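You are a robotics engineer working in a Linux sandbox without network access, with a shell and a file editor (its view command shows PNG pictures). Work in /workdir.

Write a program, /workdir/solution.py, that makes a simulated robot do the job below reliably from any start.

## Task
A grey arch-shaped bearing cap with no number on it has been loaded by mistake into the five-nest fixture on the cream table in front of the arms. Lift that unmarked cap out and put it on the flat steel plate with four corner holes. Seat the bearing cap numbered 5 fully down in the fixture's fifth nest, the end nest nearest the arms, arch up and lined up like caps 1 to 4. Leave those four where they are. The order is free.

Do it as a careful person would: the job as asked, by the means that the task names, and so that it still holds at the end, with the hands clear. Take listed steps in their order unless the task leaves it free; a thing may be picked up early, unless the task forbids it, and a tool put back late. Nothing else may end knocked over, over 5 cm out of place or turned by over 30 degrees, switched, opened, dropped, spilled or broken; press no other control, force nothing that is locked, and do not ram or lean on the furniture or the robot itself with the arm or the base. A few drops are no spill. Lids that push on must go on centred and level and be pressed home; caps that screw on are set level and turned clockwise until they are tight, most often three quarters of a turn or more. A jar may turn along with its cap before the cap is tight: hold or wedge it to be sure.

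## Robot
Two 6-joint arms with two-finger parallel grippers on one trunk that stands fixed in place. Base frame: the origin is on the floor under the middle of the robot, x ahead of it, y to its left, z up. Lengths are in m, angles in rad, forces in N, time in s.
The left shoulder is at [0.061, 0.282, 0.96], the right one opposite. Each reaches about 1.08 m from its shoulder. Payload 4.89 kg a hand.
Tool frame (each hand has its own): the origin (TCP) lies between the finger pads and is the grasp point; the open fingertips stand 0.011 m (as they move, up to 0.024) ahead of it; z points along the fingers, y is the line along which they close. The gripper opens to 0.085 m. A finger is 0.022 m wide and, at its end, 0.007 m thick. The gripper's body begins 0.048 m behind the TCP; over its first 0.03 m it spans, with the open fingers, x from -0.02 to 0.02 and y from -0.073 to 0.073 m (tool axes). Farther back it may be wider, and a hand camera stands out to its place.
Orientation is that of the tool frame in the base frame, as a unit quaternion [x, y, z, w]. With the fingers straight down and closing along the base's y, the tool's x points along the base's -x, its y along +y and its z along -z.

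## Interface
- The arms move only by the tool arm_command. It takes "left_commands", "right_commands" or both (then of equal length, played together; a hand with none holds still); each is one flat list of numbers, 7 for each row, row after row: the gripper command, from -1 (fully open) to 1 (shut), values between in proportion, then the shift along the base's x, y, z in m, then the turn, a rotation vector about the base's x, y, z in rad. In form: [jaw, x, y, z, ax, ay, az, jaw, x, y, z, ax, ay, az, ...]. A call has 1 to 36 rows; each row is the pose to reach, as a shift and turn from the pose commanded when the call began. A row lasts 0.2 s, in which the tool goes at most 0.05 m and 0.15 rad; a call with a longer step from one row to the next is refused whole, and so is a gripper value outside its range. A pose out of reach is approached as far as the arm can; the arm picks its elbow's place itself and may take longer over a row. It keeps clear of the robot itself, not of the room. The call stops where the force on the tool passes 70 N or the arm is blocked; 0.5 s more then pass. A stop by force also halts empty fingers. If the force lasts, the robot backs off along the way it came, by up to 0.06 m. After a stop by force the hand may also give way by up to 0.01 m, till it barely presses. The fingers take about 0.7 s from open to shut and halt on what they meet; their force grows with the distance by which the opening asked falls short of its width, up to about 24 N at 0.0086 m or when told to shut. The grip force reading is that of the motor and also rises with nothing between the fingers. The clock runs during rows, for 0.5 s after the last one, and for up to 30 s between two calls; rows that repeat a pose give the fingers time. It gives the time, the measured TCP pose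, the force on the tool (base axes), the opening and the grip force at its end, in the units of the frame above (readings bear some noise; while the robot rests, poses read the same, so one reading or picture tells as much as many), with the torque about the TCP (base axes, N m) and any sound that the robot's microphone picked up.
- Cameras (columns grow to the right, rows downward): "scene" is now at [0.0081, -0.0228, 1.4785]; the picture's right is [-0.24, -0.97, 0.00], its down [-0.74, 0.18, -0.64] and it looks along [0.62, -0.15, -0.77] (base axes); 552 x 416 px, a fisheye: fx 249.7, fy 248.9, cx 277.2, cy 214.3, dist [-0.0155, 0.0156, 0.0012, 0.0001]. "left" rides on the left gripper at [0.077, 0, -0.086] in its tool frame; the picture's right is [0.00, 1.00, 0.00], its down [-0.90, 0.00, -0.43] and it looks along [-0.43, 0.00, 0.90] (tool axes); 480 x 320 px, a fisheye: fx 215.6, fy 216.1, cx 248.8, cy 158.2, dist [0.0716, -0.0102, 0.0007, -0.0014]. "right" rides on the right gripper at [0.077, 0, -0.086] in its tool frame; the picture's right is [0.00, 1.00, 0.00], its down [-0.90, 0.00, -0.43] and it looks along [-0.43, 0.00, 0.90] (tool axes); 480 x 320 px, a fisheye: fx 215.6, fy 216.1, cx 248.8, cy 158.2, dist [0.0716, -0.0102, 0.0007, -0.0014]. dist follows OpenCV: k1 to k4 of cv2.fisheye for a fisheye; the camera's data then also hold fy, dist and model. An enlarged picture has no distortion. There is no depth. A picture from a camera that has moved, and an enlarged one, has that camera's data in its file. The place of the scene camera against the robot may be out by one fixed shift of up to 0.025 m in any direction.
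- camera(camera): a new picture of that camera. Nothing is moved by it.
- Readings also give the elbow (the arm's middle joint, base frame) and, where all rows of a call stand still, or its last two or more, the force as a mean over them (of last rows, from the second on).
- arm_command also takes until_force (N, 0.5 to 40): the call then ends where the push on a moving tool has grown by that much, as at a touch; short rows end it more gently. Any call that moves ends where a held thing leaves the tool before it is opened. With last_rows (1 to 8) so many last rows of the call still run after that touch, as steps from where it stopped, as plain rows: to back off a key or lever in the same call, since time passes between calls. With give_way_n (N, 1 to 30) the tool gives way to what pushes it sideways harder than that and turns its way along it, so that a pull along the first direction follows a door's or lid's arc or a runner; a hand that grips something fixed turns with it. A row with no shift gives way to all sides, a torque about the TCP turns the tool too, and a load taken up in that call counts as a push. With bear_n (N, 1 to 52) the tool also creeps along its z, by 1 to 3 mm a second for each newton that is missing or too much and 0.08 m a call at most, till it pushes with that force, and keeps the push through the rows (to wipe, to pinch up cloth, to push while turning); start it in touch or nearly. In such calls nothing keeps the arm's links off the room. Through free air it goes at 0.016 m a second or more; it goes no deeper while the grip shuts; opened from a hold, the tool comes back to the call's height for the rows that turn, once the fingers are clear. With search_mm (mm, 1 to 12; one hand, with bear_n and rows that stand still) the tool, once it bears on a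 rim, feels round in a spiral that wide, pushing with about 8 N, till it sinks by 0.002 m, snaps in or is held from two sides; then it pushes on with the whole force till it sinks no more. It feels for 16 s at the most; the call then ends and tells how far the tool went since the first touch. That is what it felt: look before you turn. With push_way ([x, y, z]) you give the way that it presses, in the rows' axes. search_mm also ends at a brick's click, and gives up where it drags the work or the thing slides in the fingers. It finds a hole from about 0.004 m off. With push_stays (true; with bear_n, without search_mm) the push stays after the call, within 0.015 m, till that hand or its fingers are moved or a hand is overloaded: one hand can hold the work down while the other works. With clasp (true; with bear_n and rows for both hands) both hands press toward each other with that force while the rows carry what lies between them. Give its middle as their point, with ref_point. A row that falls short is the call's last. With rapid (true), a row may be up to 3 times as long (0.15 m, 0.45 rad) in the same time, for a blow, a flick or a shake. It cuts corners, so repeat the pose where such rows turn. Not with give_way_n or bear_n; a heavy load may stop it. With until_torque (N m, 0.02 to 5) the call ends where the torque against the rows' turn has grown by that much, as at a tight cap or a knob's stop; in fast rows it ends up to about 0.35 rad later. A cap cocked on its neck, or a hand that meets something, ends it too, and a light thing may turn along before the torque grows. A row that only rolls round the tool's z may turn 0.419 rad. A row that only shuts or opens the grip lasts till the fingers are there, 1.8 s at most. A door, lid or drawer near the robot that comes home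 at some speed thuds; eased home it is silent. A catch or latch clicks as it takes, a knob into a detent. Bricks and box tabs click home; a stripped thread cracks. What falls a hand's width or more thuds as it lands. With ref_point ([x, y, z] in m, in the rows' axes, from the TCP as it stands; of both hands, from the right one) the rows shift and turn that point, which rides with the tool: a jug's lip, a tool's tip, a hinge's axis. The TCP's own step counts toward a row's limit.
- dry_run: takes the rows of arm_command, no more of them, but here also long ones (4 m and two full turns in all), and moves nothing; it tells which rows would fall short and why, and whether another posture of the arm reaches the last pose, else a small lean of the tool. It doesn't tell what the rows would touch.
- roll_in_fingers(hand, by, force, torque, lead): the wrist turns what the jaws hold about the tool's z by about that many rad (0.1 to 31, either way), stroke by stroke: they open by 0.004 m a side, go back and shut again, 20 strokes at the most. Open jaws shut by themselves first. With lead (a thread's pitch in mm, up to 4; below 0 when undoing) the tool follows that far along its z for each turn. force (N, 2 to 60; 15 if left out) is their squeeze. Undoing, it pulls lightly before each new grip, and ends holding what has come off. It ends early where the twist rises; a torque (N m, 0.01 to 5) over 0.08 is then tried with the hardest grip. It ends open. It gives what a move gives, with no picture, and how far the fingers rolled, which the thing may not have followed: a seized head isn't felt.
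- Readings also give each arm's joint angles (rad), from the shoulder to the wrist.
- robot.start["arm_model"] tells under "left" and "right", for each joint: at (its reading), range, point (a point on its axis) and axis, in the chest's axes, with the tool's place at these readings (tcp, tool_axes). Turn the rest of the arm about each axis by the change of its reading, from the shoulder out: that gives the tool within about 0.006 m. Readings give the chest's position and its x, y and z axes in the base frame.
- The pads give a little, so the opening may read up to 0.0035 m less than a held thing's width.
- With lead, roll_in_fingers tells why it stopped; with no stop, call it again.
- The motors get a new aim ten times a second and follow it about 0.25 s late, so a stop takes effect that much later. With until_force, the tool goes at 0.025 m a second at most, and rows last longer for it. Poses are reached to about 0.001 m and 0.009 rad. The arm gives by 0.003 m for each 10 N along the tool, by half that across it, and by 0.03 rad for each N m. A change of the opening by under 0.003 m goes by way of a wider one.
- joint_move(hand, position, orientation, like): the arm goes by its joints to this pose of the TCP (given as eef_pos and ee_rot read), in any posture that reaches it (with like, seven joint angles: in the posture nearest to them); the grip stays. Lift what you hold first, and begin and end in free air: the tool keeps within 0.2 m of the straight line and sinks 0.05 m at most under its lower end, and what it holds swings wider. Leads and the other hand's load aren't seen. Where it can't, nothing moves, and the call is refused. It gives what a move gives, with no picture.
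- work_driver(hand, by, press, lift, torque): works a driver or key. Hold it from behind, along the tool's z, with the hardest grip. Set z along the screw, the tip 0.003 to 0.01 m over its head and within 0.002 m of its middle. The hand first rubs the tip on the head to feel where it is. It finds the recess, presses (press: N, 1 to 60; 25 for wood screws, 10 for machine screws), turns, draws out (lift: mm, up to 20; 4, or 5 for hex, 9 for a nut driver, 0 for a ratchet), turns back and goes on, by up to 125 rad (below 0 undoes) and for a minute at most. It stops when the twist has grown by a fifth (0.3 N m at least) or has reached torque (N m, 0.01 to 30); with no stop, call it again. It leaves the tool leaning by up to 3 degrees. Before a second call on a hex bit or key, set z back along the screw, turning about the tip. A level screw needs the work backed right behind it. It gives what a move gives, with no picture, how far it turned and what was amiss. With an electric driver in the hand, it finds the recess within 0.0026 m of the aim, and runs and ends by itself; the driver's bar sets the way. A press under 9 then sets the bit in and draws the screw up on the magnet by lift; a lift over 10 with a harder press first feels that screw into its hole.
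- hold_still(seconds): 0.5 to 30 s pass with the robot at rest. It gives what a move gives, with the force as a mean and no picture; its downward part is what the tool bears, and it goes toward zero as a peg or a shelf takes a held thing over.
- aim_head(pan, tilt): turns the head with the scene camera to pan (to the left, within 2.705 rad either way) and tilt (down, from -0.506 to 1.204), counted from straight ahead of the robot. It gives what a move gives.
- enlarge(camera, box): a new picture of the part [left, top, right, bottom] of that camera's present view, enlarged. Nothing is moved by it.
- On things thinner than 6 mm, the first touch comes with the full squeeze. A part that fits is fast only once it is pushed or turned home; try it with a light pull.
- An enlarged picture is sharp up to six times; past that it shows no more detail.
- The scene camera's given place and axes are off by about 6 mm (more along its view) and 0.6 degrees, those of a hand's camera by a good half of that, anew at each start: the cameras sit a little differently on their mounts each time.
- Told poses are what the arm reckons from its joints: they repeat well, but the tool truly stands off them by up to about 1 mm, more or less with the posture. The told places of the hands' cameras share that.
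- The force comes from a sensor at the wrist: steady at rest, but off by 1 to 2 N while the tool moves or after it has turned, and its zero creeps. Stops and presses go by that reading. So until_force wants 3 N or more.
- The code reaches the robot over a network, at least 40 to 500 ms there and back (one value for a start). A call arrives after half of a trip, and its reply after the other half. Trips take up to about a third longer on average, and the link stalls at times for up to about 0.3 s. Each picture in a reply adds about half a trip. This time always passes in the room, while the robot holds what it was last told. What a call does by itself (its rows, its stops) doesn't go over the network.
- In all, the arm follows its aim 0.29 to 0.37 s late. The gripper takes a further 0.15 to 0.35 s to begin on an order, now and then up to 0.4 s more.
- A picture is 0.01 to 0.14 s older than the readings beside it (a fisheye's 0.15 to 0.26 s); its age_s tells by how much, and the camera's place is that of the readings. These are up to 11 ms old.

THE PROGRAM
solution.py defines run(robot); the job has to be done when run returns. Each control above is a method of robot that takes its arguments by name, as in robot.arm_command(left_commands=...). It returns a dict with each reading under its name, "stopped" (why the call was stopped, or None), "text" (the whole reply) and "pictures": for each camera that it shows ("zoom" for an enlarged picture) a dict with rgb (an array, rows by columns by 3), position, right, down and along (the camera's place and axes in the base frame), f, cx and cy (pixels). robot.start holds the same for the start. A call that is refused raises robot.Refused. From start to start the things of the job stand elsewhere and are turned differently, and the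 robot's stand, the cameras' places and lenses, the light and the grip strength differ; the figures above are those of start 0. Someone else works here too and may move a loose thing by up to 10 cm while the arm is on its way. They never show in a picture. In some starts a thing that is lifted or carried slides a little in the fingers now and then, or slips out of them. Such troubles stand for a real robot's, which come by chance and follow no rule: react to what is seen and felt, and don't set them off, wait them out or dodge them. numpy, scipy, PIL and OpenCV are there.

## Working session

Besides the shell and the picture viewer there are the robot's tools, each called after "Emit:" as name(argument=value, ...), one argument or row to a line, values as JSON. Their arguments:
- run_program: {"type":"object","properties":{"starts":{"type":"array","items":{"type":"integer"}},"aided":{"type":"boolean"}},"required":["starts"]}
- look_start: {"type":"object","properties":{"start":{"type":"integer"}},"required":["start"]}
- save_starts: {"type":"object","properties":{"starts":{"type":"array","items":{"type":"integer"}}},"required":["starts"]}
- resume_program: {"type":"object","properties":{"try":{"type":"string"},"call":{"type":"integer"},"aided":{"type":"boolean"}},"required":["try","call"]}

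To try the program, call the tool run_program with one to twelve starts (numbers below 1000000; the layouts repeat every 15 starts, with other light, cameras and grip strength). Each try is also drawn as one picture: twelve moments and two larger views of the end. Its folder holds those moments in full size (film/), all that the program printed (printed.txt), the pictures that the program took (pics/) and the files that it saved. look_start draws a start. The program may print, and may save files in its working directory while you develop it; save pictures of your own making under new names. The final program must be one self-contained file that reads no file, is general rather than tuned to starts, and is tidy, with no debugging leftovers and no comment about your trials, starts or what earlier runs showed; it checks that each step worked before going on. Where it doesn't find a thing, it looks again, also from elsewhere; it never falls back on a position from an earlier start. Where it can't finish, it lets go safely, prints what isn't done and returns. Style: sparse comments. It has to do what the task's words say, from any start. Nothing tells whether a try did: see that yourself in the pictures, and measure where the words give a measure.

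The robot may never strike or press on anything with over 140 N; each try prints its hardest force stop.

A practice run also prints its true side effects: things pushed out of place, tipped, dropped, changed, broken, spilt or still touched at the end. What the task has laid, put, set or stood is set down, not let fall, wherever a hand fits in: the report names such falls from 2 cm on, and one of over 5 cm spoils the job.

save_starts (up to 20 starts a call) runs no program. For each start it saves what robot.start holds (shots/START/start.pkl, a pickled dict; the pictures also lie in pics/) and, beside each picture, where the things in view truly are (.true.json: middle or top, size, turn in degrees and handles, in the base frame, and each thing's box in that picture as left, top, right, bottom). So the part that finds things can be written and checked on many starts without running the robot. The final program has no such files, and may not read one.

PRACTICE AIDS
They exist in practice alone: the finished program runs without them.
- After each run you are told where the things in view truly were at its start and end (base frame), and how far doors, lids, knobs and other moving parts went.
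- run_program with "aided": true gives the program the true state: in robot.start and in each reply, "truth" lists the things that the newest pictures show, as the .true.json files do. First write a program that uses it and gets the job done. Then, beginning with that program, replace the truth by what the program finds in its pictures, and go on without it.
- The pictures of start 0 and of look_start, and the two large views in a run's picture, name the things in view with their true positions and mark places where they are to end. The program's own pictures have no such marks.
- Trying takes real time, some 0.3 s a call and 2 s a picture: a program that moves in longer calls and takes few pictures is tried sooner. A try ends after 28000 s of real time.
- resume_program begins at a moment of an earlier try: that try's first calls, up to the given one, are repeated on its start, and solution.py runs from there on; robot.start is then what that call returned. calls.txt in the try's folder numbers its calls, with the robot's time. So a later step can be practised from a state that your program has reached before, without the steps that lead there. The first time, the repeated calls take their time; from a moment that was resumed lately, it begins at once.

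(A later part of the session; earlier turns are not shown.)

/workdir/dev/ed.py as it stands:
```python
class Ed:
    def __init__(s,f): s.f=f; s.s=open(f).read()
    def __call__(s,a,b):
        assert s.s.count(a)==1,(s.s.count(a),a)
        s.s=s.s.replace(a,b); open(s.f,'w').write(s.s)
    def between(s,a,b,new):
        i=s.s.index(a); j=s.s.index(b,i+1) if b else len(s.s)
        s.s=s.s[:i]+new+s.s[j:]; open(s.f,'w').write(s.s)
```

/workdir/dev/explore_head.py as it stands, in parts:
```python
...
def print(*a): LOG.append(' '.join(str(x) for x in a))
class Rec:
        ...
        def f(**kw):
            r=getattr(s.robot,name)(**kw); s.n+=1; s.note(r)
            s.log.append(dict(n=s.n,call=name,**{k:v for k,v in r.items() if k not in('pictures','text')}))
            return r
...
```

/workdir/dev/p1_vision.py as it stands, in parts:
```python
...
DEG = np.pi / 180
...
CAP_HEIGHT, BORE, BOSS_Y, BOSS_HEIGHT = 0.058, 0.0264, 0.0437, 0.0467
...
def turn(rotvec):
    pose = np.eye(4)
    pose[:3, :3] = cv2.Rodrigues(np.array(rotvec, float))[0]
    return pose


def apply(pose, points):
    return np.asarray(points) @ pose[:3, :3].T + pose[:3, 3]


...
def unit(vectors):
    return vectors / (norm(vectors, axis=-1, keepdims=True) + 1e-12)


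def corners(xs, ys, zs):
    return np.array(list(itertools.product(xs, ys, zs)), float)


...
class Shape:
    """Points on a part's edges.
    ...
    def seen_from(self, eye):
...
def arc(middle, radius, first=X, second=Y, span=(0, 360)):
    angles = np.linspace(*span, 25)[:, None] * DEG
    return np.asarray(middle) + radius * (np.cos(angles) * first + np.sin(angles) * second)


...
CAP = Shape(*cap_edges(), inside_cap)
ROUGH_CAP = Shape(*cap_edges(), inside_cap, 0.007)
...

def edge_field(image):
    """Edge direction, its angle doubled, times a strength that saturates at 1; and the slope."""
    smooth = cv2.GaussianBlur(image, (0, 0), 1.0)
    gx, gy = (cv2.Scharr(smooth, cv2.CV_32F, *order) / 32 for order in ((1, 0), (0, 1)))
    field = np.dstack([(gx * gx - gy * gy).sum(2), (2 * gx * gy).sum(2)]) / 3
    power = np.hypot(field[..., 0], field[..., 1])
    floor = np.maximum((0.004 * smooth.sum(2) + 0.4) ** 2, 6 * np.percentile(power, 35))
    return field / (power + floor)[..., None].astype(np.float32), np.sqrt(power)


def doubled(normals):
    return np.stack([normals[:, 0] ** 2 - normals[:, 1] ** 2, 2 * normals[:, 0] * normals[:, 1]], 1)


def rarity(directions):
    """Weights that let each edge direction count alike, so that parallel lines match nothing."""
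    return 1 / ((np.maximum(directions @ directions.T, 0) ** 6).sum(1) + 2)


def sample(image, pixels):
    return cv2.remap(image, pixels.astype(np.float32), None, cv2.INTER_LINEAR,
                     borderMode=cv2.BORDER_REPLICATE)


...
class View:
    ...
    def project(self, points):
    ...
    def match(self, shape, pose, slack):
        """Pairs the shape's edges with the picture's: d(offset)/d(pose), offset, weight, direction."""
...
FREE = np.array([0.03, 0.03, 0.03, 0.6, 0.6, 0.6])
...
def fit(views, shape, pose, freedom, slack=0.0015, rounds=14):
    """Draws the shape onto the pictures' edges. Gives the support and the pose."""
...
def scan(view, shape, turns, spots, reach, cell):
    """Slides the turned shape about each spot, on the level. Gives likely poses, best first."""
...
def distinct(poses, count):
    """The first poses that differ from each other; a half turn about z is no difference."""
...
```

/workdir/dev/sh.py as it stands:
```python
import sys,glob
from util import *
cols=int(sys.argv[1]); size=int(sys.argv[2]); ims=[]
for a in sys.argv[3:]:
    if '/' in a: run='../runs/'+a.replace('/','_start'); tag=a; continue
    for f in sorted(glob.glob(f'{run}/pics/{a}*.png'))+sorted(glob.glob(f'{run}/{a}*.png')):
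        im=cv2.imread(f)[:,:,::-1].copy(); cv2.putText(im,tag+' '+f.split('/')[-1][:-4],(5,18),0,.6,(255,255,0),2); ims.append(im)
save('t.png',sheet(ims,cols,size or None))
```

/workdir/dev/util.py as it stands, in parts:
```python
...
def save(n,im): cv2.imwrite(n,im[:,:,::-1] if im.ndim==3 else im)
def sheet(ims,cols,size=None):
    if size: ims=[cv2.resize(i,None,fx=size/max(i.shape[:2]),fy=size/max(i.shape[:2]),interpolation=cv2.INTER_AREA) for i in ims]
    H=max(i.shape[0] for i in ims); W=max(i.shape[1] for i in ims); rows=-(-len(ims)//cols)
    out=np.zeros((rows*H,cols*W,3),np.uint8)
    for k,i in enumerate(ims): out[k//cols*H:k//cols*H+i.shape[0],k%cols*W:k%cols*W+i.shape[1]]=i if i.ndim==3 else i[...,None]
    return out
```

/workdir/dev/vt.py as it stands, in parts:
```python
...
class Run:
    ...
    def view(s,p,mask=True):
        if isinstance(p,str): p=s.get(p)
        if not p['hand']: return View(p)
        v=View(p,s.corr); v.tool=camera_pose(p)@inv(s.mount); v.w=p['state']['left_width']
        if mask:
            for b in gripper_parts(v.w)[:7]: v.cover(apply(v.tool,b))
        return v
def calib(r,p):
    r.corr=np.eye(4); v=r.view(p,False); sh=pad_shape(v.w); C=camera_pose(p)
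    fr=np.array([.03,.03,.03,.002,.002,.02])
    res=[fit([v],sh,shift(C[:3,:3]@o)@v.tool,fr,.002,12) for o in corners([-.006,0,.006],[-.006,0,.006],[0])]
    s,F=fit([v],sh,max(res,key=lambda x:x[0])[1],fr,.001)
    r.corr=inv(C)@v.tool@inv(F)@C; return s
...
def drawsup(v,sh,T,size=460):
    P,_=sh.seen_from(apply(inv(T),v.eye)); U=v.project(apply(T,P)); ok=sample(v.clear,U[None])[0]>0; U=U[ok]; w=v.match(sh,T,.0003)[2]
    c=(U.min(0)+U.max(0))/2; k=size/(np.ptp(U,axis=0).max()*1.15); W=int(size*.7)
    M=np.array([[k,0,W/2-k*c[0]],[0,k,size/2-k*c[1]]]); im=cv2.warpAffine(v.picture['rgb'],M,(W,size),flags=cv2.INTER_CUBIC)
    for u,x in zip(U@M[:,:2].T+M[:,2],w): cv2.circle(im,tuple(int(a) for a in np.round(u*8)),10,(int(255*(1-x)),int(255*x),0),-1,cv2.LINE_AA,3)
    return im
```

View /workdir/start0/pics/000_scene.png

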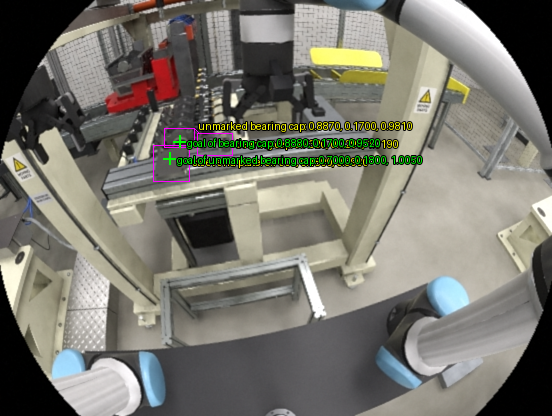

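```bash
cd /workdir/dev; ls ../runs/005_start4 ../runs/005_start4/pics | head -80; python3 sh.py 3 480 005/4 006 009 012 054 055 005/5 030; cat ../runs/005_start4/out.txt | cut -c1-250
```

```text
../runs/005_start4:
calls.txt
film
film.png
log.json
out.txt
pics
printed.txt
solution.py

../runs/005_start4/pics:
000_left.json
000_left.png
000_right.json
000_right.png
000_scene.json
000_scene.png
005_scene.json
005_scene.png
006_zoom.json
006_zoom.png
008_left.json
008_left.png
009_zoom.json
009_zoom.png
013_left.json
013_left.png
014_zoom.json
014_zoom.png
019_zoom.json
019_zoom.png
022_left.json
022_left.png
023_zoom.json
023_zoom.png
029_left.json
029_left.png
030_zoom.json
030_zoom.png
033_left.json
033_left.png
034_zoom.json
034_zoom.png
038_left.json
038_left.png
039_zoom.json
039_zoom.png
044_zoom.json
044_zoom.png
048_left.json
048_left.png
049_zoom.json
049_zoom.png
051_left.json
051_left.png
052_zoom.json
052_zoom.png
054_left.json
054_left.png
055_zoom.json
055_zoom.png
060_zoom.json
060_zoom.png
067_left.json
067_left.png
068_zoom.json
068_zoom.png
074_left.json
074_left.png
075_zoom.json
075_zoom.png
079_zoom.json
079_zoom.png
2.0 to [ 0.36 -0.3   1.25] at [ 0.3596 -0.2999  1.2496] F [0.3, 0.0, 0.1] T [0.0, 0.05, 0.02] w 0.0851 0.1 None [] []
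5.6 to [0.42 0.33 1.22] at [0.4203 0.3295 1.2206] F [-1.0, 1.4, 0.5] T [-0.13, -0.03, 0.17] w 0.0851 0.1 None [] []
10.3 to [0.76 0.15 1.2 ] at [0.76   0.1504 1.199 ] F [-1.0, 1.6, -0.6] T [-0.24, -0.01, 0.16] w 0.0851 0.1 None [] []
12.3 to [0.86 0.17 1.11] at [0.8594 0.1698 1.1106] F [-0.1, 1.4, 0.3] T [-0.15, 0.09, 0.12] w 0.0605 0.0 None [] []
13.5 to [0.887 0.17  1.06 ] at [0.8872 0.1705 1.0599] F [-1.4, 0.7, 0.7] T [-0.04, -0.09, 0.19] w 0.0605 0.0 None [] []
17.0 to [0.887 0.17  1.002] at [0.8872 0.17   1.0024] F [0.3, 0.3, -0.1] T [-0.03, 0.05, -0.02] w 0.0605 0.1 None [] []
18.6 to None at [0.887  0.1699 1.0027] F [-0.9, -0.2, -0.1] T [-0.04, -0.07, 0.06] w 0.024 35.7 None [] []
20.8 to [0.887 0.17  1.065] at [0.8877 0.1694 1.0641] F [-0.3, 0.0, -6.7] T [-0.02, -0.04, 0.0] w 0.024 35.7 None [] []
23.7 to [0.7   0.18  1.065] at [0.6994 0.1809 1.0654] F [0.3, -0.4, -6.4] T [0.06, 0.04, -0.03] w 0.024 36.2 None [] []
25.1 to [0.6994 0.1799 1.0674] at [0.6998 0.1798 1.0672] F [0.1, 0.0, -6.9] T [-0.03, 0.02, -0.04] w 0.024 35.9 None [] []
26.9 to [0.6994 0.1799 1.0524] at [0.6994 0.179  1.0555] F [-1.2, -2.9, 2.3] T [0.39, -0.13, 0.09] w 0.024 35.5 None [] []
28.9 to None at [0.6994 0.1793 1.0553] F [-0.3, 0.0, 0.7] T [0.04, -0.03, 0.06] w 0.0504 0.0 None [] []
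30.1 to [0.7   0.18  1.117] at [0.6991 0.1805 1.114 ] F [-0.1, -0.6, 0.4] T [0.09, 0.0, 0.01] w 0.0504 0.0 None [] []
32.1 to [0.82 0.17 1.11] at [0.8204 0.1694 1.1098] F [-0.5, -0.4, 1.1] T [0.09, -0.09, 0.07] w 0.0504 0.1 None [] []
33.5 to [0.8875 0.17   1.052 ] at [0.8869 0.1704 1.0527] F [-0.3, 0.2, 1.1] T [0.03, -0.04, 0.06] w 0.0504 0.1 None [] []
35.4 to [0.82 0.17 1.11] at [0.8208 0.1697 1.1096] F [-0.7, -0.6, 0.3] T [0.09, -0.08, 0.04] w 0.0504 0.1 None [] []
37.2 to [0.738 0.04  1.11 ] at [0.7379 0.0403 1.1105] F [-0.2, -0.8, 0.5] T [0.12, -0.04, -0.02] w 0.0605 0.1 None [] []
41.2 to [0.738 0.04  1.04 ] at [0.7377 0.0401 1.0399] F [-0.3, -0.1, 0.6] T [0.04, -0.08, 0.04] w 0.0605 0.1 None [] []
43.0 to None at [0.7378 0.04   1.04  ] F [0.7, -0.4, 0.6] T [0.05, 0.02, -0.02] w 0.024 35.7 None [] []
44.4 to [0.738 0.04  1.065] at [0.7384 0.0396 1.0644] F [0.0, 0.5, -7.4] T [-0.14, 0.0, 0.02] w 0.024 35.8 None [] []
46.2 to [0.8   0.04  1.065] at [0.8003 0.0408 1.0663] F [-0.9, 0.8, -0.5] T [-0.13, -0.12, 0.1] w 0.0 25.9 None [] []
47.0 to [0.8   0.17  1.065] at [0.8002 0.0409 1.066 ] F [-0.3, 0.5, -0.1] T [-0.07, -0.03, 0.05] w 0.0 28.8 stopped in row 2 (left hand): the held thing left the tool; the commanded pose is now the measured one [] ['stopped in row 2 (left hand): the 
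48.6 to [0.8002 0.0409 1.12  ] at [0.8002 0.0409 1.1188] F [-0.1, 0.7, 0.1] T [-0.08, -0.01, 0.02] w 0.0851 0.1 None [] []
50.8 to [0.784 0.061 1.11 ] at [0.784  0.0607 1.111 ] F [0.0, 0.0, -0.1] T [0.0, -0.04, 0.01] w 0.0605 0.1 None [] []
56.4 to [0.784 0.061 0.98 ] at [0.7838 0.0614 1.0116] F [1.1, 0.0, 1.8] T [0.02, 0.1, -0.01] w 0.0605 0.0 stopped in row 4 (left hand): the force on the tool changed by as much as was asked; the commanded pose now lies on the row's line, as far along
58.2 to None at [0.7844 0.0617 1.0132] F [0.1, 2.6, 4.8] T [-0.08, 0.09, 0.02] w 0.0235 35.9 None [] []
60.2 to [0.784 0.061 1.065] at [0.7831 0.0602 1.0629] F [0.3, 0.0, -6.4] T [-0.02, 0.05, -0.03] w 0.0235 35.3 None [] []
61.6 to [0.8   0.061 1.065] at [0.8006 0.0612 1.0655] F [0.1, 0.3, -5.7] T [-0.04, 0.05, -0.01] w 0.0235 35.6 None [] []
63.6 to [0.8   0.17  1.065] at [0.7999 0.1698 1.0643] F [-0.3, 0.3, -5.8] T [-0.01, -0.02, 0.04] w 0.0235 35.8 None [] []
65.4 to [0.8875 0.17   1.065 ] at [0.8876 0.17   1.0652] F [-0.8, 0.5, -5.9] T [-0.07, -0.09, 0.08] w 0.0235 35.9 None [] []
66.6 to [0.8875 0.17   1.032 ] at [0.8875 0.1707 1.0348] F [0.3, -0.3, 1.1] T [-0.04, 0.19, 0.01] w 0.0235 35.8 None [] []
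68.2 to [0.888  0.1707 1.0628] at [0.8879 0.1706 1.0598] F [-0.4, 0.5, -5.5] T [-0.05, -0.01, 0.03] w 0.0235 35.8 None [] []
71.0 to [0.888  0.1707 1.0318] at [0.888  0.1704 1.035 ] F [-0.1, 0.9, 0.9] T [0.0, 0.08, 0.02] w 0.0235 35.7 None [] []
73.4 to None at [0.8881 0.1702 1.0351] F [-0.8, 0.0, -0.4] T [0.0, -0.1, 0.05] w 0.0499 0.0 None [] []
74.5 to [0.8875 0.17   1.067 ] at [0.8871 0.1702 1.0641] F [0.5, 0.3, -0.3] T [-0.05, 0.06, -0.03] w 0.0499 0.1 None [] []
76.6 to [0.8  0.17 1.15] at [0.8003 0.1697 1.1498] F [-0.5, 0.4, -0.6] T [-0.05, -0.07, 0.03] w 0.0499 0.0 None [] []
79.8 to [0.45 0.33 1.22] at [0.4502 0.3299 1.2196] F [0.5, 0.0, -0.6] T [-0.01, 0.06, -0.03] w 0.0499 0.0 None [] []
```

```bash
cd /workdir/dev; python3 sh.py 3 480 005/4 006 009 014 055 005/5 030 005/7 069
```

```text
(no output)
```

View /workdir/dev/t.png

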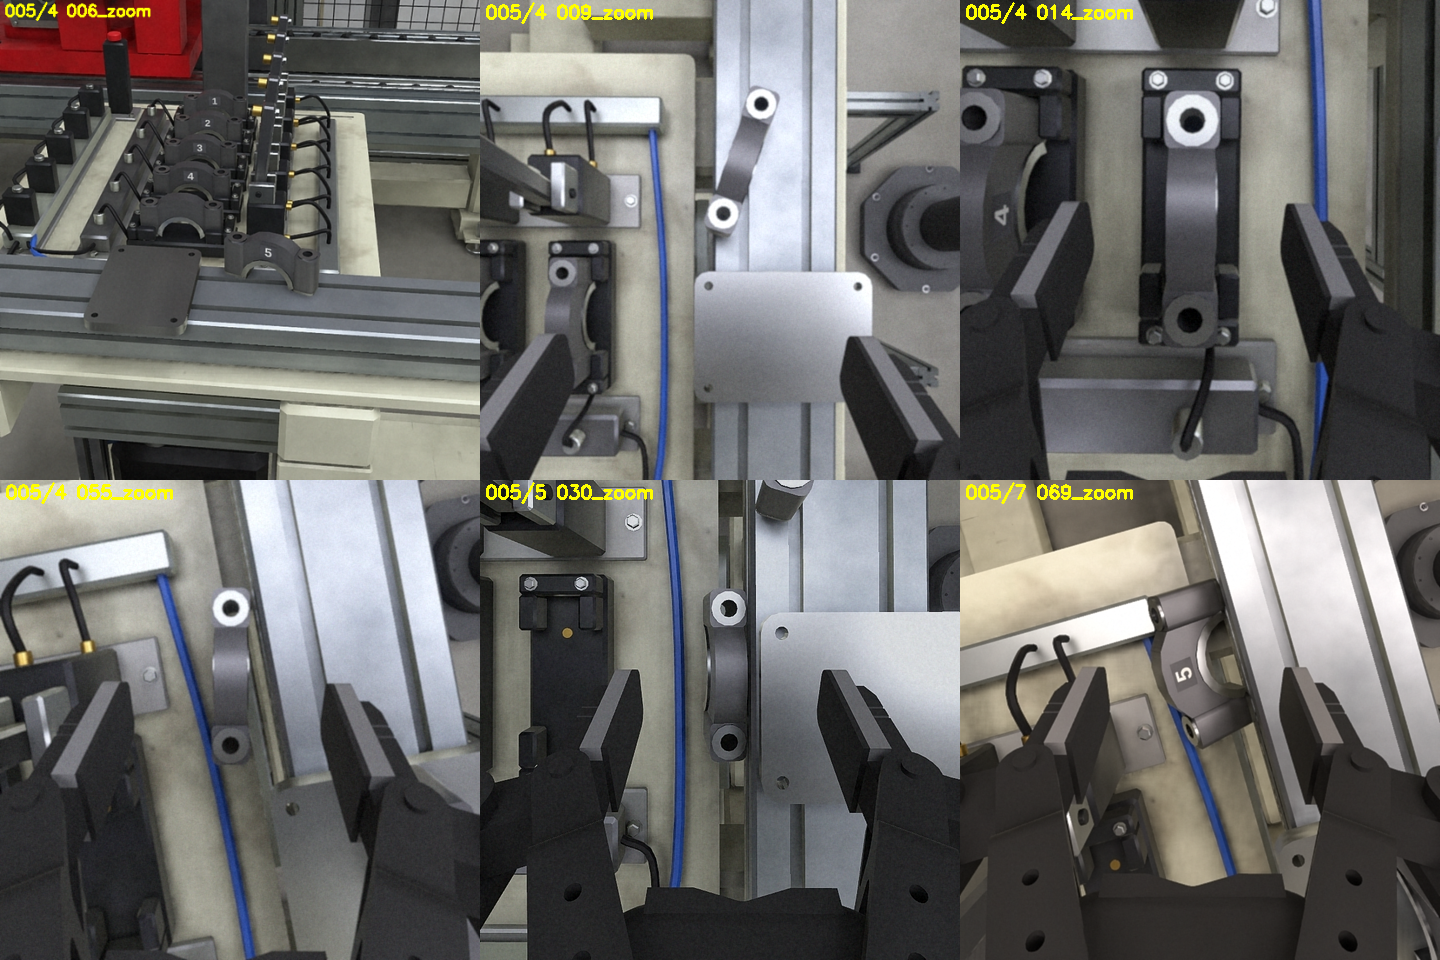

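```bash
cd /workdir/dev; cat ../runs/005_start4/printed.txt ../runs/005_start7/printed.txt | cut -c1-300; cat > e1.py <<'EOF'
from ed import Ed
e=Ed('p1_vision.py')
e('''    Flanks are lines on round faces, seen only as outlines. Plain lines lie where no edge is.
    """

    def __init__(self, lines, flanks=(), plain=(), solid=None, spacing=0.003):''','''    Flanks are lines on round faces, seen only as outlines. Plain lines lie on flat faces, where
    no edge may show. Both come with their face's normal.
    """

    def __init__(self, lines, flanks=(), plain=(), solid=None, spacing=0.003):''')
e('Shape(plain, solid=solid) if plain','Shape([], plain, solid=solid) if plain')
e('''    def seen_from(self, eye):
        rays = unit(eye - self.points)
        seen = np.flatnonzero(abs((rays * self.normals).sum(1)) < 0.13)
''','''    def seen_from(self, eye, facing=(-0.13, 0.13)):
        rays = unit(eye - self.points)
        across = np.cross(self.tangents, np.cross(rays, self.tangents))
        slant = (unit(across) * self.normals).sum(1)
        seen = np.flatnonzero((slant > facing[0]) & (slant < facing[1]) & (norm(across, axis=1) > 0.3))
''')
e('''    lines, flanks = [], []
    plain = [arc([x, 0, CAP_HEIGHT - 0.05], 0.05, Y, Z, (58, 122)) for x in (-0.006, 0, 0.006)]
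    plain += [arc(x * X, BORE, Y, Z, (20, 160)) for x in (-0.006, 0, 0.006)]
''','''    lines, flanks, plain = [], [], []
''')
e('''        plain += [corners([x], [side * y], [0.033 - y / 3, 0.05 - y / 6])
                  for x in (-0.0123, 0.0123) for y in (0.022, 0.038, 0.044, 0.05)]
        plain += [corners([-0.008, 0.008], [side * y], [0]) for y in (0.035, 0.052)]
''','''        plain += [(corners([0.0123 * face], [side * y], heights), face * X) for face in (-1, 1)
                  for y, heights in ((0.022, (0.03, 0.047)), (0.04, (0.005, 0.04)), (0.047, (0.005, 0.04)))]
        plain += [(corners([-0.008, 0.008], [side * y], [0]), -Z) for y in (0.035, 0.052)]
''')
e('plain=[corners([-0.055, 0.055], [y], [0]) for','plain=[(corners([-0.055, 0.055], [y], [0]), Z) for')
e('shape.plain.seen_from(apply(inv(pose), self.eye))[0])','shape.plain.seen_from(apply(inv(pose), self.eye), (0.4, 2))[0])')
e=Ed('vt.py')
e('corners([-.006,0,.006],[-.006,0,.006],[0])','corners([-.005,0,.005],[-.005,0,.005],[-.008,0,.008])')
EOF
python3 e1.py; python3 - <<'EOF'
from ed import Ed
e=Ed('/workdir/dev/p1_vision.py')
e('''        slant = (unit(across) * self.normals).sum(1)
        seen = np.flatnonzero((slant > facing[0]) & (slant < facing[1]) & (norm(across, axis=1) > 0.3))
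''','''        slant = (rays * self.normals).sum(1)
        seen = np.flatnonzero(slant > 0.4 if face_on else (abs(slant) < 0.13 * across) & (across > 0.3))
''')
e('across = np.cross(self.tangents, np.cross(rays, self.tangents))','across = norm(np.cross(rays, self.tangents), axis=1)')
e('facing=(-0.13, 0.13)','face_on=False')
e('(0.4, 2))[0])','face_on=True)[0])')
EOF
(time python3 a.py > a.txt 2>&1) & (time python3 b.py > b.txt 2>&1); wait; cat a.txt b.txt
```

```text
slid [ 0.0006  0.0001 -0.0244] {'name': 'unmarked bearing cap', 'centre': [0.7, 0.181, 1.041], 'size': [0.024, 0.112, 0.058], 'yaw': -180.0, 'tilt': 1, 'foot_top_z': [1.011, 1.072]}
lost [0.8002 0.0409 1.066 ] {'name': 'bearing cap', 'centre': [0.784, 0.061, 0.959], 'size': [0.024, 0.112, 0.058], 'yaw': 169.0, 'tilt': 0, 'foot_top_z': [0.93, 0.988]}
slid [-0.0005 -0.0007 -0.0538] {'name': 'bearing cap', 'centre': [0.887, 0.17, 0.981], 'size': [0.024, 0.112, 0.058], 'yaw': -180.0, 'tilt': 0, 'foot_top_z': [0.952, 1.01]}
lost [0.8876 0.1202 1.0644] {'name': 'unmarked bearing cap', 'centre': [0.887, 0.119, 0.981], 'size': [0.024, 0.112, 0.058], 'yaw': 180.0, 'tilt': 0, 'foot_top_z': [0.952, 1.01]}
lost [ 0.8    -0.0243  1.0659] {'name': 'bearing cap', 'centre': [0.791, -0.037, 0.956], 'size': [0.024, 0.112, 0.058], 'yaw': 164.0, 'tilt': 64, 'foot_top_z': [0.925, 0.987]}
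tipped {'name': 'bearing cap', 'centre': [0.791, -0.037, 0.956], 'size': [0.024, 0.112, 0.058], 'yaw': 164.0, 'tilt': 64, 'foot_top_z': [0.925, 0.987]}
0 [0.2 0.1 0.5] [-0.1  0.3 -0.9] nest 0.57 [0.4 0.4 1.1 0.1] [(0.79, 0, -1.0), (0.82, 0, -0.3), (0.82, 0, -0.0), (0.76, 0, -0.3)]
1 [0.3 0.  0.4] [-0.1  0.3 -0.9] nest 0.56 [ 0.8  0.2  1.1 -0.1] [(0.74, 0, -1.4), (0.86, 5, -4.3), (0.8, 0, -0.3), (0.69, 0, -1.4)]
2 [0.1 0.1 0.6] [-0.2 -0.3 -0.1] nest 0.64 [ 0.8 -0.3  1.3  0.1] [(0.79, 0, -0.4), (0.8, 0, -0.4), (0.84, 0, -0.7), (0.78, 0, -0.2)]
3 [0.2 0.  0.2] [-0.1  1.1  0.8] nest 0.58 [1.  1.4 3.  0.1] [(0.8, 1, -1.0), (0.82, 0, -0.5), (0.8, 0, -0.1), (0.66, 1, -1.2)]
4 [0.3 0.1 0.4] [-0.7  0.6 -0.1] nest 0.54 [0.5 0.3 2.1 0.1] [(0.78, 0, 0.5), (0.83, 1, -1.0), (0.83, 0, 0.4), (0.45, 1, 8.0), (0.45, 0, 16.7)]
5 [0.2 0.1 0.5] [-0.3  2.9  0.8] nest 0.38 [ 0.4  1.4 -6.4  0.2] [(0.81, 1, -0.3), (0.78, 1, 0.2)]
6 [0.1 0.1 0.3] [-0.6 -0.2 -0.9] nest 0.61 [ 0.4  0.   0.9 -0. ] [(0.81, 1, 0.4), (0.84, 1, 0.8), (0.77, 0, 0.1), (0.82, 1, -0.9)]
7 [0.1 0.1 0.2] [ 0.3  0.5 -2.1] nest 0.59 [ 0.8  0.4  1.8 -0. ] [(0.78, 0, -0.6), (0.8, 0, -0.2), (0.75, 1, -0.2)]
8 [0.1 0.  0.2] [-0.8 -0.5 -0.1] nest 0.59 [ 0.2 -0.9  1.9 -0. ] [(0.81, 0, -0.7), (0.83, 0, -0.2), (0.78, 0, -0.6), (0.78, 0, -0.5)]
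9 [0.3 0.1 0.1] [-0.8  0.3  0.8] nest 0.60 [ 0.6  0.3  1.6 -0.1] [(0.82, 0, -0.7), (0.84, 0, -0.3), (0.8, 0, -0.5), (0.79, 0, -0.3)]
10 [0.3 0.1 0.2] [-0.2  0.9  0.1] nest 0.63 [ 1.3  0.9  1.5 -0. ] [(0.78, 1, -0.3), (0.8, 0, 0.4), (0.82, 0, -0.9), (0.78, 0, 0.0)]
11 [0.1 0.1 0.4] [-0.5 -0.1 -0.5] nest 0.60 [ 0.6 -0.5  1.6 -0. ] [(0.77, 0, -0.4), (0.82, 0, -0.3), (0.79, 0, -0.4), (0.79, 0, -0.3)]
[-0.34  0.48 -0.26  0.    0.    0.02  0.18 -0.09  0.2  -0.77 -0.59  0.01] [0.33 0.86 0.83 0.   0.   0.08 0.75 1.01 0.74 0.36 0.71 0.08]
[ 0.07  0.83  0.89  0.12  0.   -0.06] [0.36 2.12 3.32 2.92 0.   0.2 ]
[0.65 0.3  0.96 0.   0.   0.03] [0.29 0.67 2.28 0.   0.   0.08]
0  | 0.9s 0.81 (0.43) [ 0.9 -1.7 -2.6] | 0.8s 0.80 (0.18) [ 0.1 -0.9  1.2] | 0.7s 0.57 (0.35) [ 1.5 -2.4 -1.8] | 0.9s 0.70 (0.24) [ 1.2 -2.1  2.9]
1  | 0.8s 0.88 (0.38) [ 0.3 -1.2 -2.1] | 1.5s 0.84 (0.19) [ 0.8 -0.1  1.4] | 0.8s 0.46 (0.29) [ 0.6 -2.6 -5.6] | 0.7s 0.71 (0.27) [ 2.3 -1.   3.2]
2  | 0.6s 0.85 (0.45) [ 0.4 -1.1 -0.6] | 0.5s 0.80 (0.23) [ 0.4 -0.3  2.3] | 0.5s 0.84 (0.48) [ 1.5 -1.9 -0.9] | 0.5s 0.74 (0.21) [ 1.  -1.3  2.2]
3  | 0.9s 0.84 (0.43) [-0.6 -0.  -3.7] | 0.7s 0.81 (0.17) [-0.1  1.6  3.1] | 1.5s 0.59 (0.29) [ 0.4 -0.8 -4. ] | 0.7s 0.73 (0.25) [0.9 0.8 4.3]
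4  | 0.7s 0.83 (0.52) [-0.  -0.6 -1.6] | 0.5s 0.79 (0.21) [0.1 0.5 2.6] | 0.5s 0.78 (0.40) [ 1.5 -1.3 -2.8] | 0.5s 0.69 (0.23) [ 1.5 -0.5  2.4]
5  | 0.5s 0.86 (0.70) [-0.9  1.4 -1.3] | 0.5s 0.83 (0.24) [-1.   3.1  3.7] | 0.7s 0.84 (0.46) [ 0.1  0.9 -1.9] | 0.8s 0.73 (0.20) [0.2 2.1 4.8]
6  | 0.9s 0.86 (0.46) [-0.1 -1.4 -1.6] | 1.7s 0.79 (0.22) [-0.4 -0.2  2.3] | 0.7s 0.67 (0.59) [ 0.8 -2.  -2.3] | 0.6s 0.73 (0.23) [ 0.6 -0.9  2.8]
7  | 1.7s 0.87 (0.71) [ 0.9 -1.4 -1.2] | 1.7s 0.86 (0.24) [ 0.9 -0.1  1.7] | 0.9s 0.73 (0.57) [ 1.5 -2.  -1.9] | 0.6s 0.73 (0.22) [ 1.8 -0.7  3.2]
8  | 1.6s 0.87 (0.68) [-0.4 -2.4 -1. ] | 0.7s 0.84 (0.23) [-0.5 -1.   2. ] | 0.8s 0.55 (0.48) [ 1.7 -2.9 -0.8] | 1.3s 0.71 (0.23) [ 1.9 -2.3  2.9]
9  | 0.5s 0.87 (0.66) [-0.3 -1.5 -1. ] | 0.8s 0.81 (0.22) [-0.7 -0.3  2.8] | 1.4s 0.73 (0.48) [ 0.2 -2.3 -1.7] | 0.3s 0.76 (0.27) [-0.1 -0.8  3.3]
10  | 0.3s 0.87 (0.51) [ 0.5 -0.5 -1.1] | 0.3s 0.83 (0.23) [0.3 1.1 2.7] | 0.4s 0.62 (0.47) [ 2.  -1.8 -1.8] | 0.4s 0.75 (0.25) [ 2.6 -0.6  3.2]
11  | 0.4s 0.88 (0.72) [ 0.1 -2.5 -0.3] | 0.3s 0.81 (0.22) [-0.3 -1.4  2.2] | 0.4s 0.76 (0.50) [ 0.6 -3.7 -1.2] | 0.3s 0.74 (0.22) [ 0.9 -2.2  3.8]
4 051_left 6.3 0.4 [(0.67, 1), (0.67, 2), (0.67, 5), (0.66, 3), (0.55, 4)] [0.7858 0.0616 0.9566] 3
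4 055 5.3 0.4 [(0.8, 3), (0.8, 1), (0.65, 22), (0.5, 5), (0.49, 8)] [0.7854 0.0612 0.9586] 3
5 026_left 6.2 0.5 [(0.72, 2), (0.7, 6), (0.63, 7), (0.55, 16), (0.53, 9)] [0.773  0.1194 0.9592] 8
5 030 6.4 0.6 [(0.82, 20), (0.82, 1), (0.82, 3), (0.8, 0), (0.8, 2)] [0.7757 0.1187 0.9573] 8
5 078_left 6.4 0.4 [(0.74, 1), (0.74, 15), (0.74, 14), (0.74, 16), (0.74, 4)] [ 0.7763 -0.065   0.9564] 9
5 083 6.1 0.4 [(0.78, 3), (0.78, 8), (0.78, 0), (0.65, 10), (0.59, 19)] [ 0.7762 -0.0641  0.9569] 8
7 065_left 5.9 0.4 [(0.37, 0), (0.35, 20), (0.35, 3), (0.34, 7), (0.34, 12)] [ 0.8258 -0.0802  0.9661] 25
7 069 6.1 0.4 [(0.39, 2), (0.34, 24), (0.33, 0), (0.33, 4), (0.32, 1)] [ 0.7911 -0.0365  0.9582] 65
real	0m39.505s
user	0m29.884s
sys	0m0.835s

real	1m38.218s
user	2m36.471s
sys	0m0.328s
```

```bash
cd /workdir/dev; cat > c.py <<'EOF'
from vt import *
turns=[turn(y*DEG*Z)@turn(p*DEG*X)@turn(a*DEG*Y) for y in range(-90,90,7) for p in (-15,0,15) for a in range(-180,180,15)]
r=Run('005/7'); zs=[p for p in r.pics if 'zoom' in p['id']]; calib(r,zs[2])
v=r.view('069')
c=scan(v,ROUGH_CAP,turns,corners([.79],[-.037],[.956]),.02,.002)
res=sorted([fit([v],CAP,p,FREE,.002)+(n,) for n,p in enumerate(distinct(c,30))],key=lambda x:-x[0])
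ims=[]
for a,F,n in res[:3]:
    _,_,found,d=v.match(CAP,F,.0003); sh=rarity(d)
    P=apply(F,CAP.plain.seen_from(apply(inv(F),v.eye),True)[0]); f=(sample(v.field,v.project(P)[None])[0]**2).sum(1) if len(P) else np.zeros(0)
    print(a,sh@found/sh.sum(),sh.sum(),f.round(1))
    ims.append(drawsup(v,CAP,F,600))
ims.append((np.hypot(*v.field.transpose(2,0,1))*255).astype(np.uint8))
save('t.png',sheet(ims,4))
EOF
python3 c.py
```

```text
0.38660272130933737 0.6351838632952704 5.783046470022167 [0.4 0.1 0.  0.  0.  0.  0.5 0.3 0.6 0.8 0.8 0.8 0.8 0.7 0.5 0.4 0.4 0.5 0.7 0.5 0.7 0.8 0.9 0.7 0.4 0.1 0.  0.  0.  0.  0.6 0.6 0.3 0.2 0.  0.  0.3 0.2 0.1
 0.1 0.7 0.7 0.7 0.7 0.8 0.8 0.8 0.7 0.2 0.1 0.  0.  0.5 0.6 0.5 0.5 0.4 0.5 0.6 0.7]
0.3865985552789186 0.6351666988114397 5.783008767699812 [0.4 0.1 0.  0.  0.  0.  0.5 0.3 0.6 0.8 0.8 0.8 0.8 0.7 0.5 0.4 0.4 0.5 0.7 0.5 0.7 0.8 0.9 0.7 0.4 0.1 0.  0.  0.  0.  0.6 0.6 0.3 0.2 0.  0.  0.3 0.2 0.1
 0.1 0.7 0.7 0.7 0.7 0.8 0.8 0.8 0.7 0.2 0.1 0.  0.  0.5 0.6 0.5 0.5 0.4 0.5 0.6 0.7]
0.3863356392217172 0.6347452034807374 5.7831705879156345 [0.4 0.1 0.  0.  0.  0.  0.5 0.3 0.6 0.8 0.8 0.8 0.8 0.7 0.5 0.4 0.4 0.5 0.7 0.5 0.7 0.8 0.9 0.7 0.4 0.1 0.  0.  0.  0.  0.6 0.6 0.3 0.2 0.  0.  0.3 0.2 0.1
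 0.1 0.7 0.7 0.7 0.7 0.8 0.8 0.8 0.7 0.2 0.1 0.  0.  0.5 0.6 0.5 0.5 0.4 0.5 0.6 0.7]
```

View /workdir/dev/t.png

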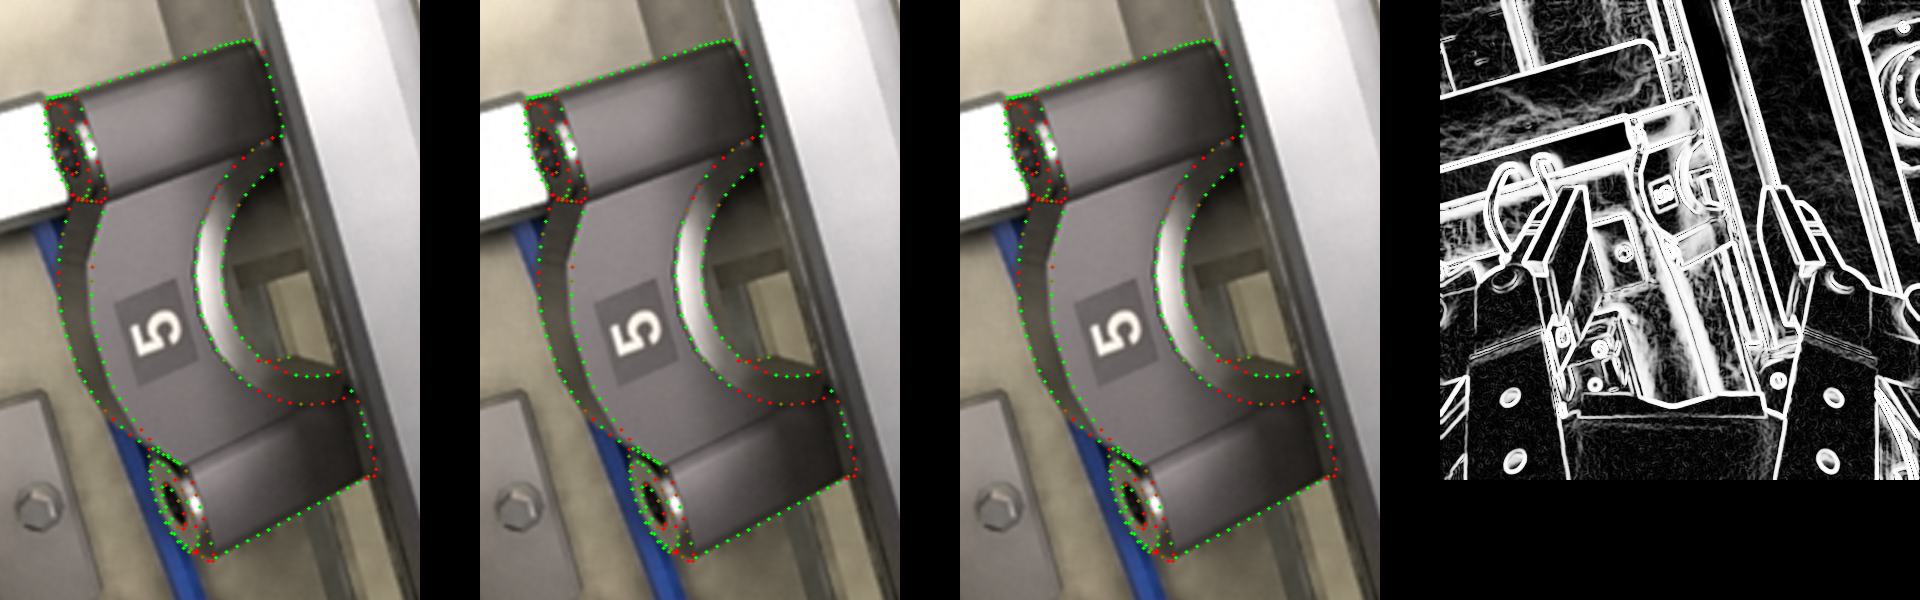

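```bash
cd /workdir/dev; python3 - <<'EOF'
from ed import Ed
e=Ed('/workdir/dev/p1_vision.py')
e.between('def edge_field','def doubled','''def edge_field(image):
    """Direction of sharp edges, angle doubled, times a strength from 0 to 1; and the slope."""
    smooth = cv2.GaussianBlur(image, (0, 0), 1.0)
    gx, gy = (cv2.Scharr(smooth, cv2.CV_32F, *order) / 32 for order in ((1, 0), (0, 1)))
    field = np.dstack([(gx * gx - gy * gy).sum(2), (2 * gx * gy).sum(2)]) / 3
    power = np.hypot(field[..., 0], field[..., 1]) + 1e-6
    slope = np.sqrt(power)
    sharp = cv2.morphologyEx(slope, cv2.MORPH_TOPHAT, np.ones((7, 7), np.uint8)) ** 2
    floor = np.maximum((0.003 * smooth.sum(2) + 0.3) ** 2, 4 * np.percentile(power, 35))
    return (field * (sharp / (sharp + floor) / power)[..., None]).astype(np.float32), slope


''')
EOF
python3 c.py | cut -c1-100; (time python3 a.py > a.txt 2>&1) & (time python3 b.py > b.txt 2>&1); wait; tail -3 a.txt; cat b.txt
```

```text
0.6141695743032353 0.626489202441076 5.783130892511068 [0.  0.  0.  0.  0.  0.  0.1 0.  0.  0.  0.  
 0.  0.  0.  0.  0.  0.  0.1 0.1 0.  0.2 0.  0.  0.  0.  0.  0.  0.  0.  0.  0.  0. ]
0.6136804504941311 0.6259784734895975 5.783074816220601 [0.  0.  0.  0.  0.  0.  0.1 0.  0.  0.  0. 
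 0.  0.  0.  0.  0.  0.  0.1 0.1 0.  0.2 0.  0.  0.  0.  0.  0.  0.  0.  0.  0.  0. ]
0.6136052061871762 0.6259020128574325 5.783101927311081 [0.  0.  0.  0.  0.  0.  0.1 0.  0.  0.  0. 
 0.  0.  0.  0.  0.  0.  0.1 0.1 0.  0.2 0.  0.  0.  0.  0.  0.  0.  0.  0.  0.  0. ]
[-0.34  0.48 -0.27  0.    0.    0.02  0.17 -0.09  0.18 -0.77 -0.58  0.02] [0.33 0.86 0.84 0.   0.   0.08 0.74 1.04 0.74 0.38 0.69 0.08]
[ 0.06  0.75  0.68 -0.03  0.   -0.05] [0.36 1.62 2.09 2.12 0.   0.2 ]
[0.63 0.3  0.99 0.   0.   0.  ] [0.29 0.67 2.26 0.   0.   0.09]
0  | 0.8s 0.80 (0.42) [ 0.9 -1.8 -2.7] | 0.7s 0.82 (0.30) [ 0.2 -0.9  1.3] | 0.6s 0.56 (0.33) [ 1.5 -2.4 -1.7] | 0.5s 0.73 (0.22) [ 1.2 -2.1  2.7]
1  | 1.7s 0.88 (0.53) [ 0.3 -1.2 -2.2] | 1.6s 0.85 (0.29) [ 0.8 -0.1  1.2] | 0.8s 0.46 (0.27) [ 0.6 -2.6 -5.6] | 0.7s 0.74 (0.25) [ 2.3 -1.   3. ]
2  | 1.2s 0.85 (0.44) [ 0.4 -1.2 -0.6] | 1.0s 0.81 (0.36) [ 0.4 -0.3  2.3] | 0.9s 0.84 (0.47) [ 1.5 -2.  -0.9] | 0.9s 0.81 (0.30) [ 1.  -1.3  2.1]
3  | 0.7s 0.84 (0.42) [-0.6 -0.1 -3.8] | 0.6s 0.82 (0.31) [-0.2  1.5  3.1] | 0.7s 0.58 (0.34) [ 0.4 -0.8 -4. ] | 0.6s 0.77 (0.25) [0.8 0.7 4.3]
4  | 0.7s 0.82 (0.54) [-0.  -0.7 -1.7] | 0.7s 0.78 (0.21) [0.1 0.4 2.7] | 0.5s 0.78 (0.41) [ 1.5 -1.3 -2.8] | 0.6s 0.71 (0.23) [ 1.5 -0.5  2.5]
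5  | 0.9s 0.86 (0.66) [-0.9  1.4 -1.4] | 0.8s 0.84 (0.31) [-0.9  3.1  3.7] | 1.2s 0.83 (0.44) [ 0.1  0.9 -1.9] | 0.9s 0.77 (0.28) [0.3 2.1 4.7]
6  | 0.8s 0.86 (0.68) [-0.1 -1.4 -1.6] | 0.5s 0.81 (0.32) [-0.4 -0.2  2.3] | 0.6s 0.66 (0.54) [ 0.8 -2.  -2.4] | 1.3s 0.78 (0.24) [ 0.5 -0.8  2.7]
7  | 0.7s 0.87 (0.72) [ 0.9 -1.4 -1.3] | 0.5s 0.86 (0.23) [ 0.9 -0.1  1.8] | 0.6s 0.72 (0.56) [ 1.5 -2.  -1.9] | 0.6s 0.77 (0.27) [ 1.8 -0.7  3. ]
8  | 0.8s 0.87 (0.64) [-0.4 -2.4 -1. ] | 0.8s 0.84 (0.25) [-0.5 -1.   2. ] | 0.6s 0.55 (0.44) [ 1.7 -2.9 -0.9] | 0.5s 0.77 (0.25) [ 1.9 -2.3  2.8]
9  | 1.7s 0.87 (0.67) [-0.3 -1.6 -1. ] | 1.3s 0.81 (0.32) [-0.7 -0.3  2.7] | 0.7s 0.72 (0.41) [ 0.2 -2.3 -1.7] | 0.9s 0.83 (0.28) [-0.1 -0.8  3.3]
10  | 0.6s 0.87 (0.68) [ 0.5 -0.5 -1.1] | 0.5s 0.85 (0.26) [0.3 1.  2.6] | 0.6s 0.62 (0.44) [ 2.  -1.8 -1.9] | 0.5s 0.80 (0.27) [ 2.5 -0.6  3. ]
11  | 0.9s 0.88 (0.71) [ 0.  -2.5 -0.4] | 0.7s 0.83 (0.23) [-0.2 -1.4  2.2] | 0.8s 0.76 (0.47) [ 0.6 -3.7 -1.2] | 0.9s 0.79 (0.35) [ 0.9 -2.2  3.6]
4 051_left 6.3 0.5 [(0.64, 2), (0.64, 1), (0.64, 9), (0.6, 4), (0.5, 0)] [0.7855 0.0611 0.9577] 2
4 055 8.2 0.5 [(0.78, 1), (0.64, 18), (0.52, 28), (0.49, 7), (0.48, 5)] [0.7852 0.0611 0.9591] 3
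5 026_left 6.1 0.5 [(0.7, 4), (0.64, 3), (0.61, 18), (0.59, 7), (0.53, 25)] [0.7731 0.1179 0.9589] 1
5 030 6.8 0.4 [(0.81, 2), (0.81, 14), (0.81, 1), (0.81, 0), (0.79, 3)] [0.7757 0.1187 0.9572] 8
5 078_left 4.9 0.5 [(0.73, 4), (0.73, 0), (0.73, 14), (0.73, 1), (0.73, 9)] [ 0.7763 -0.0651  0.9563] 9
5 083 6.5 0.4 [(0.77, 9), (0.77, 0), (0.77, 8), (0.6, 19), (0.56, 1)] [ 0.7763 -0.0641  0.9567] 8
7 065_left 6.4 0.4 [(0.55, 24), (0.55, 4), (0.55, 11), (0.48, 10), (0.43, 14)] [ 0.7913 -0.0376  0.9585] 67
7 069 6.1 0.4 [(0.61, 27), (0.61, 0), (0.35, 15), (0.35, 29), (0.35, 26)] [ 0.7912 -0.0365  0.9583] 65
real	0m45.406s
user	0m32.106s
sys	0m0.332s

real	1m42.982s
user	2m41.470s
sys	0m0.247s
```

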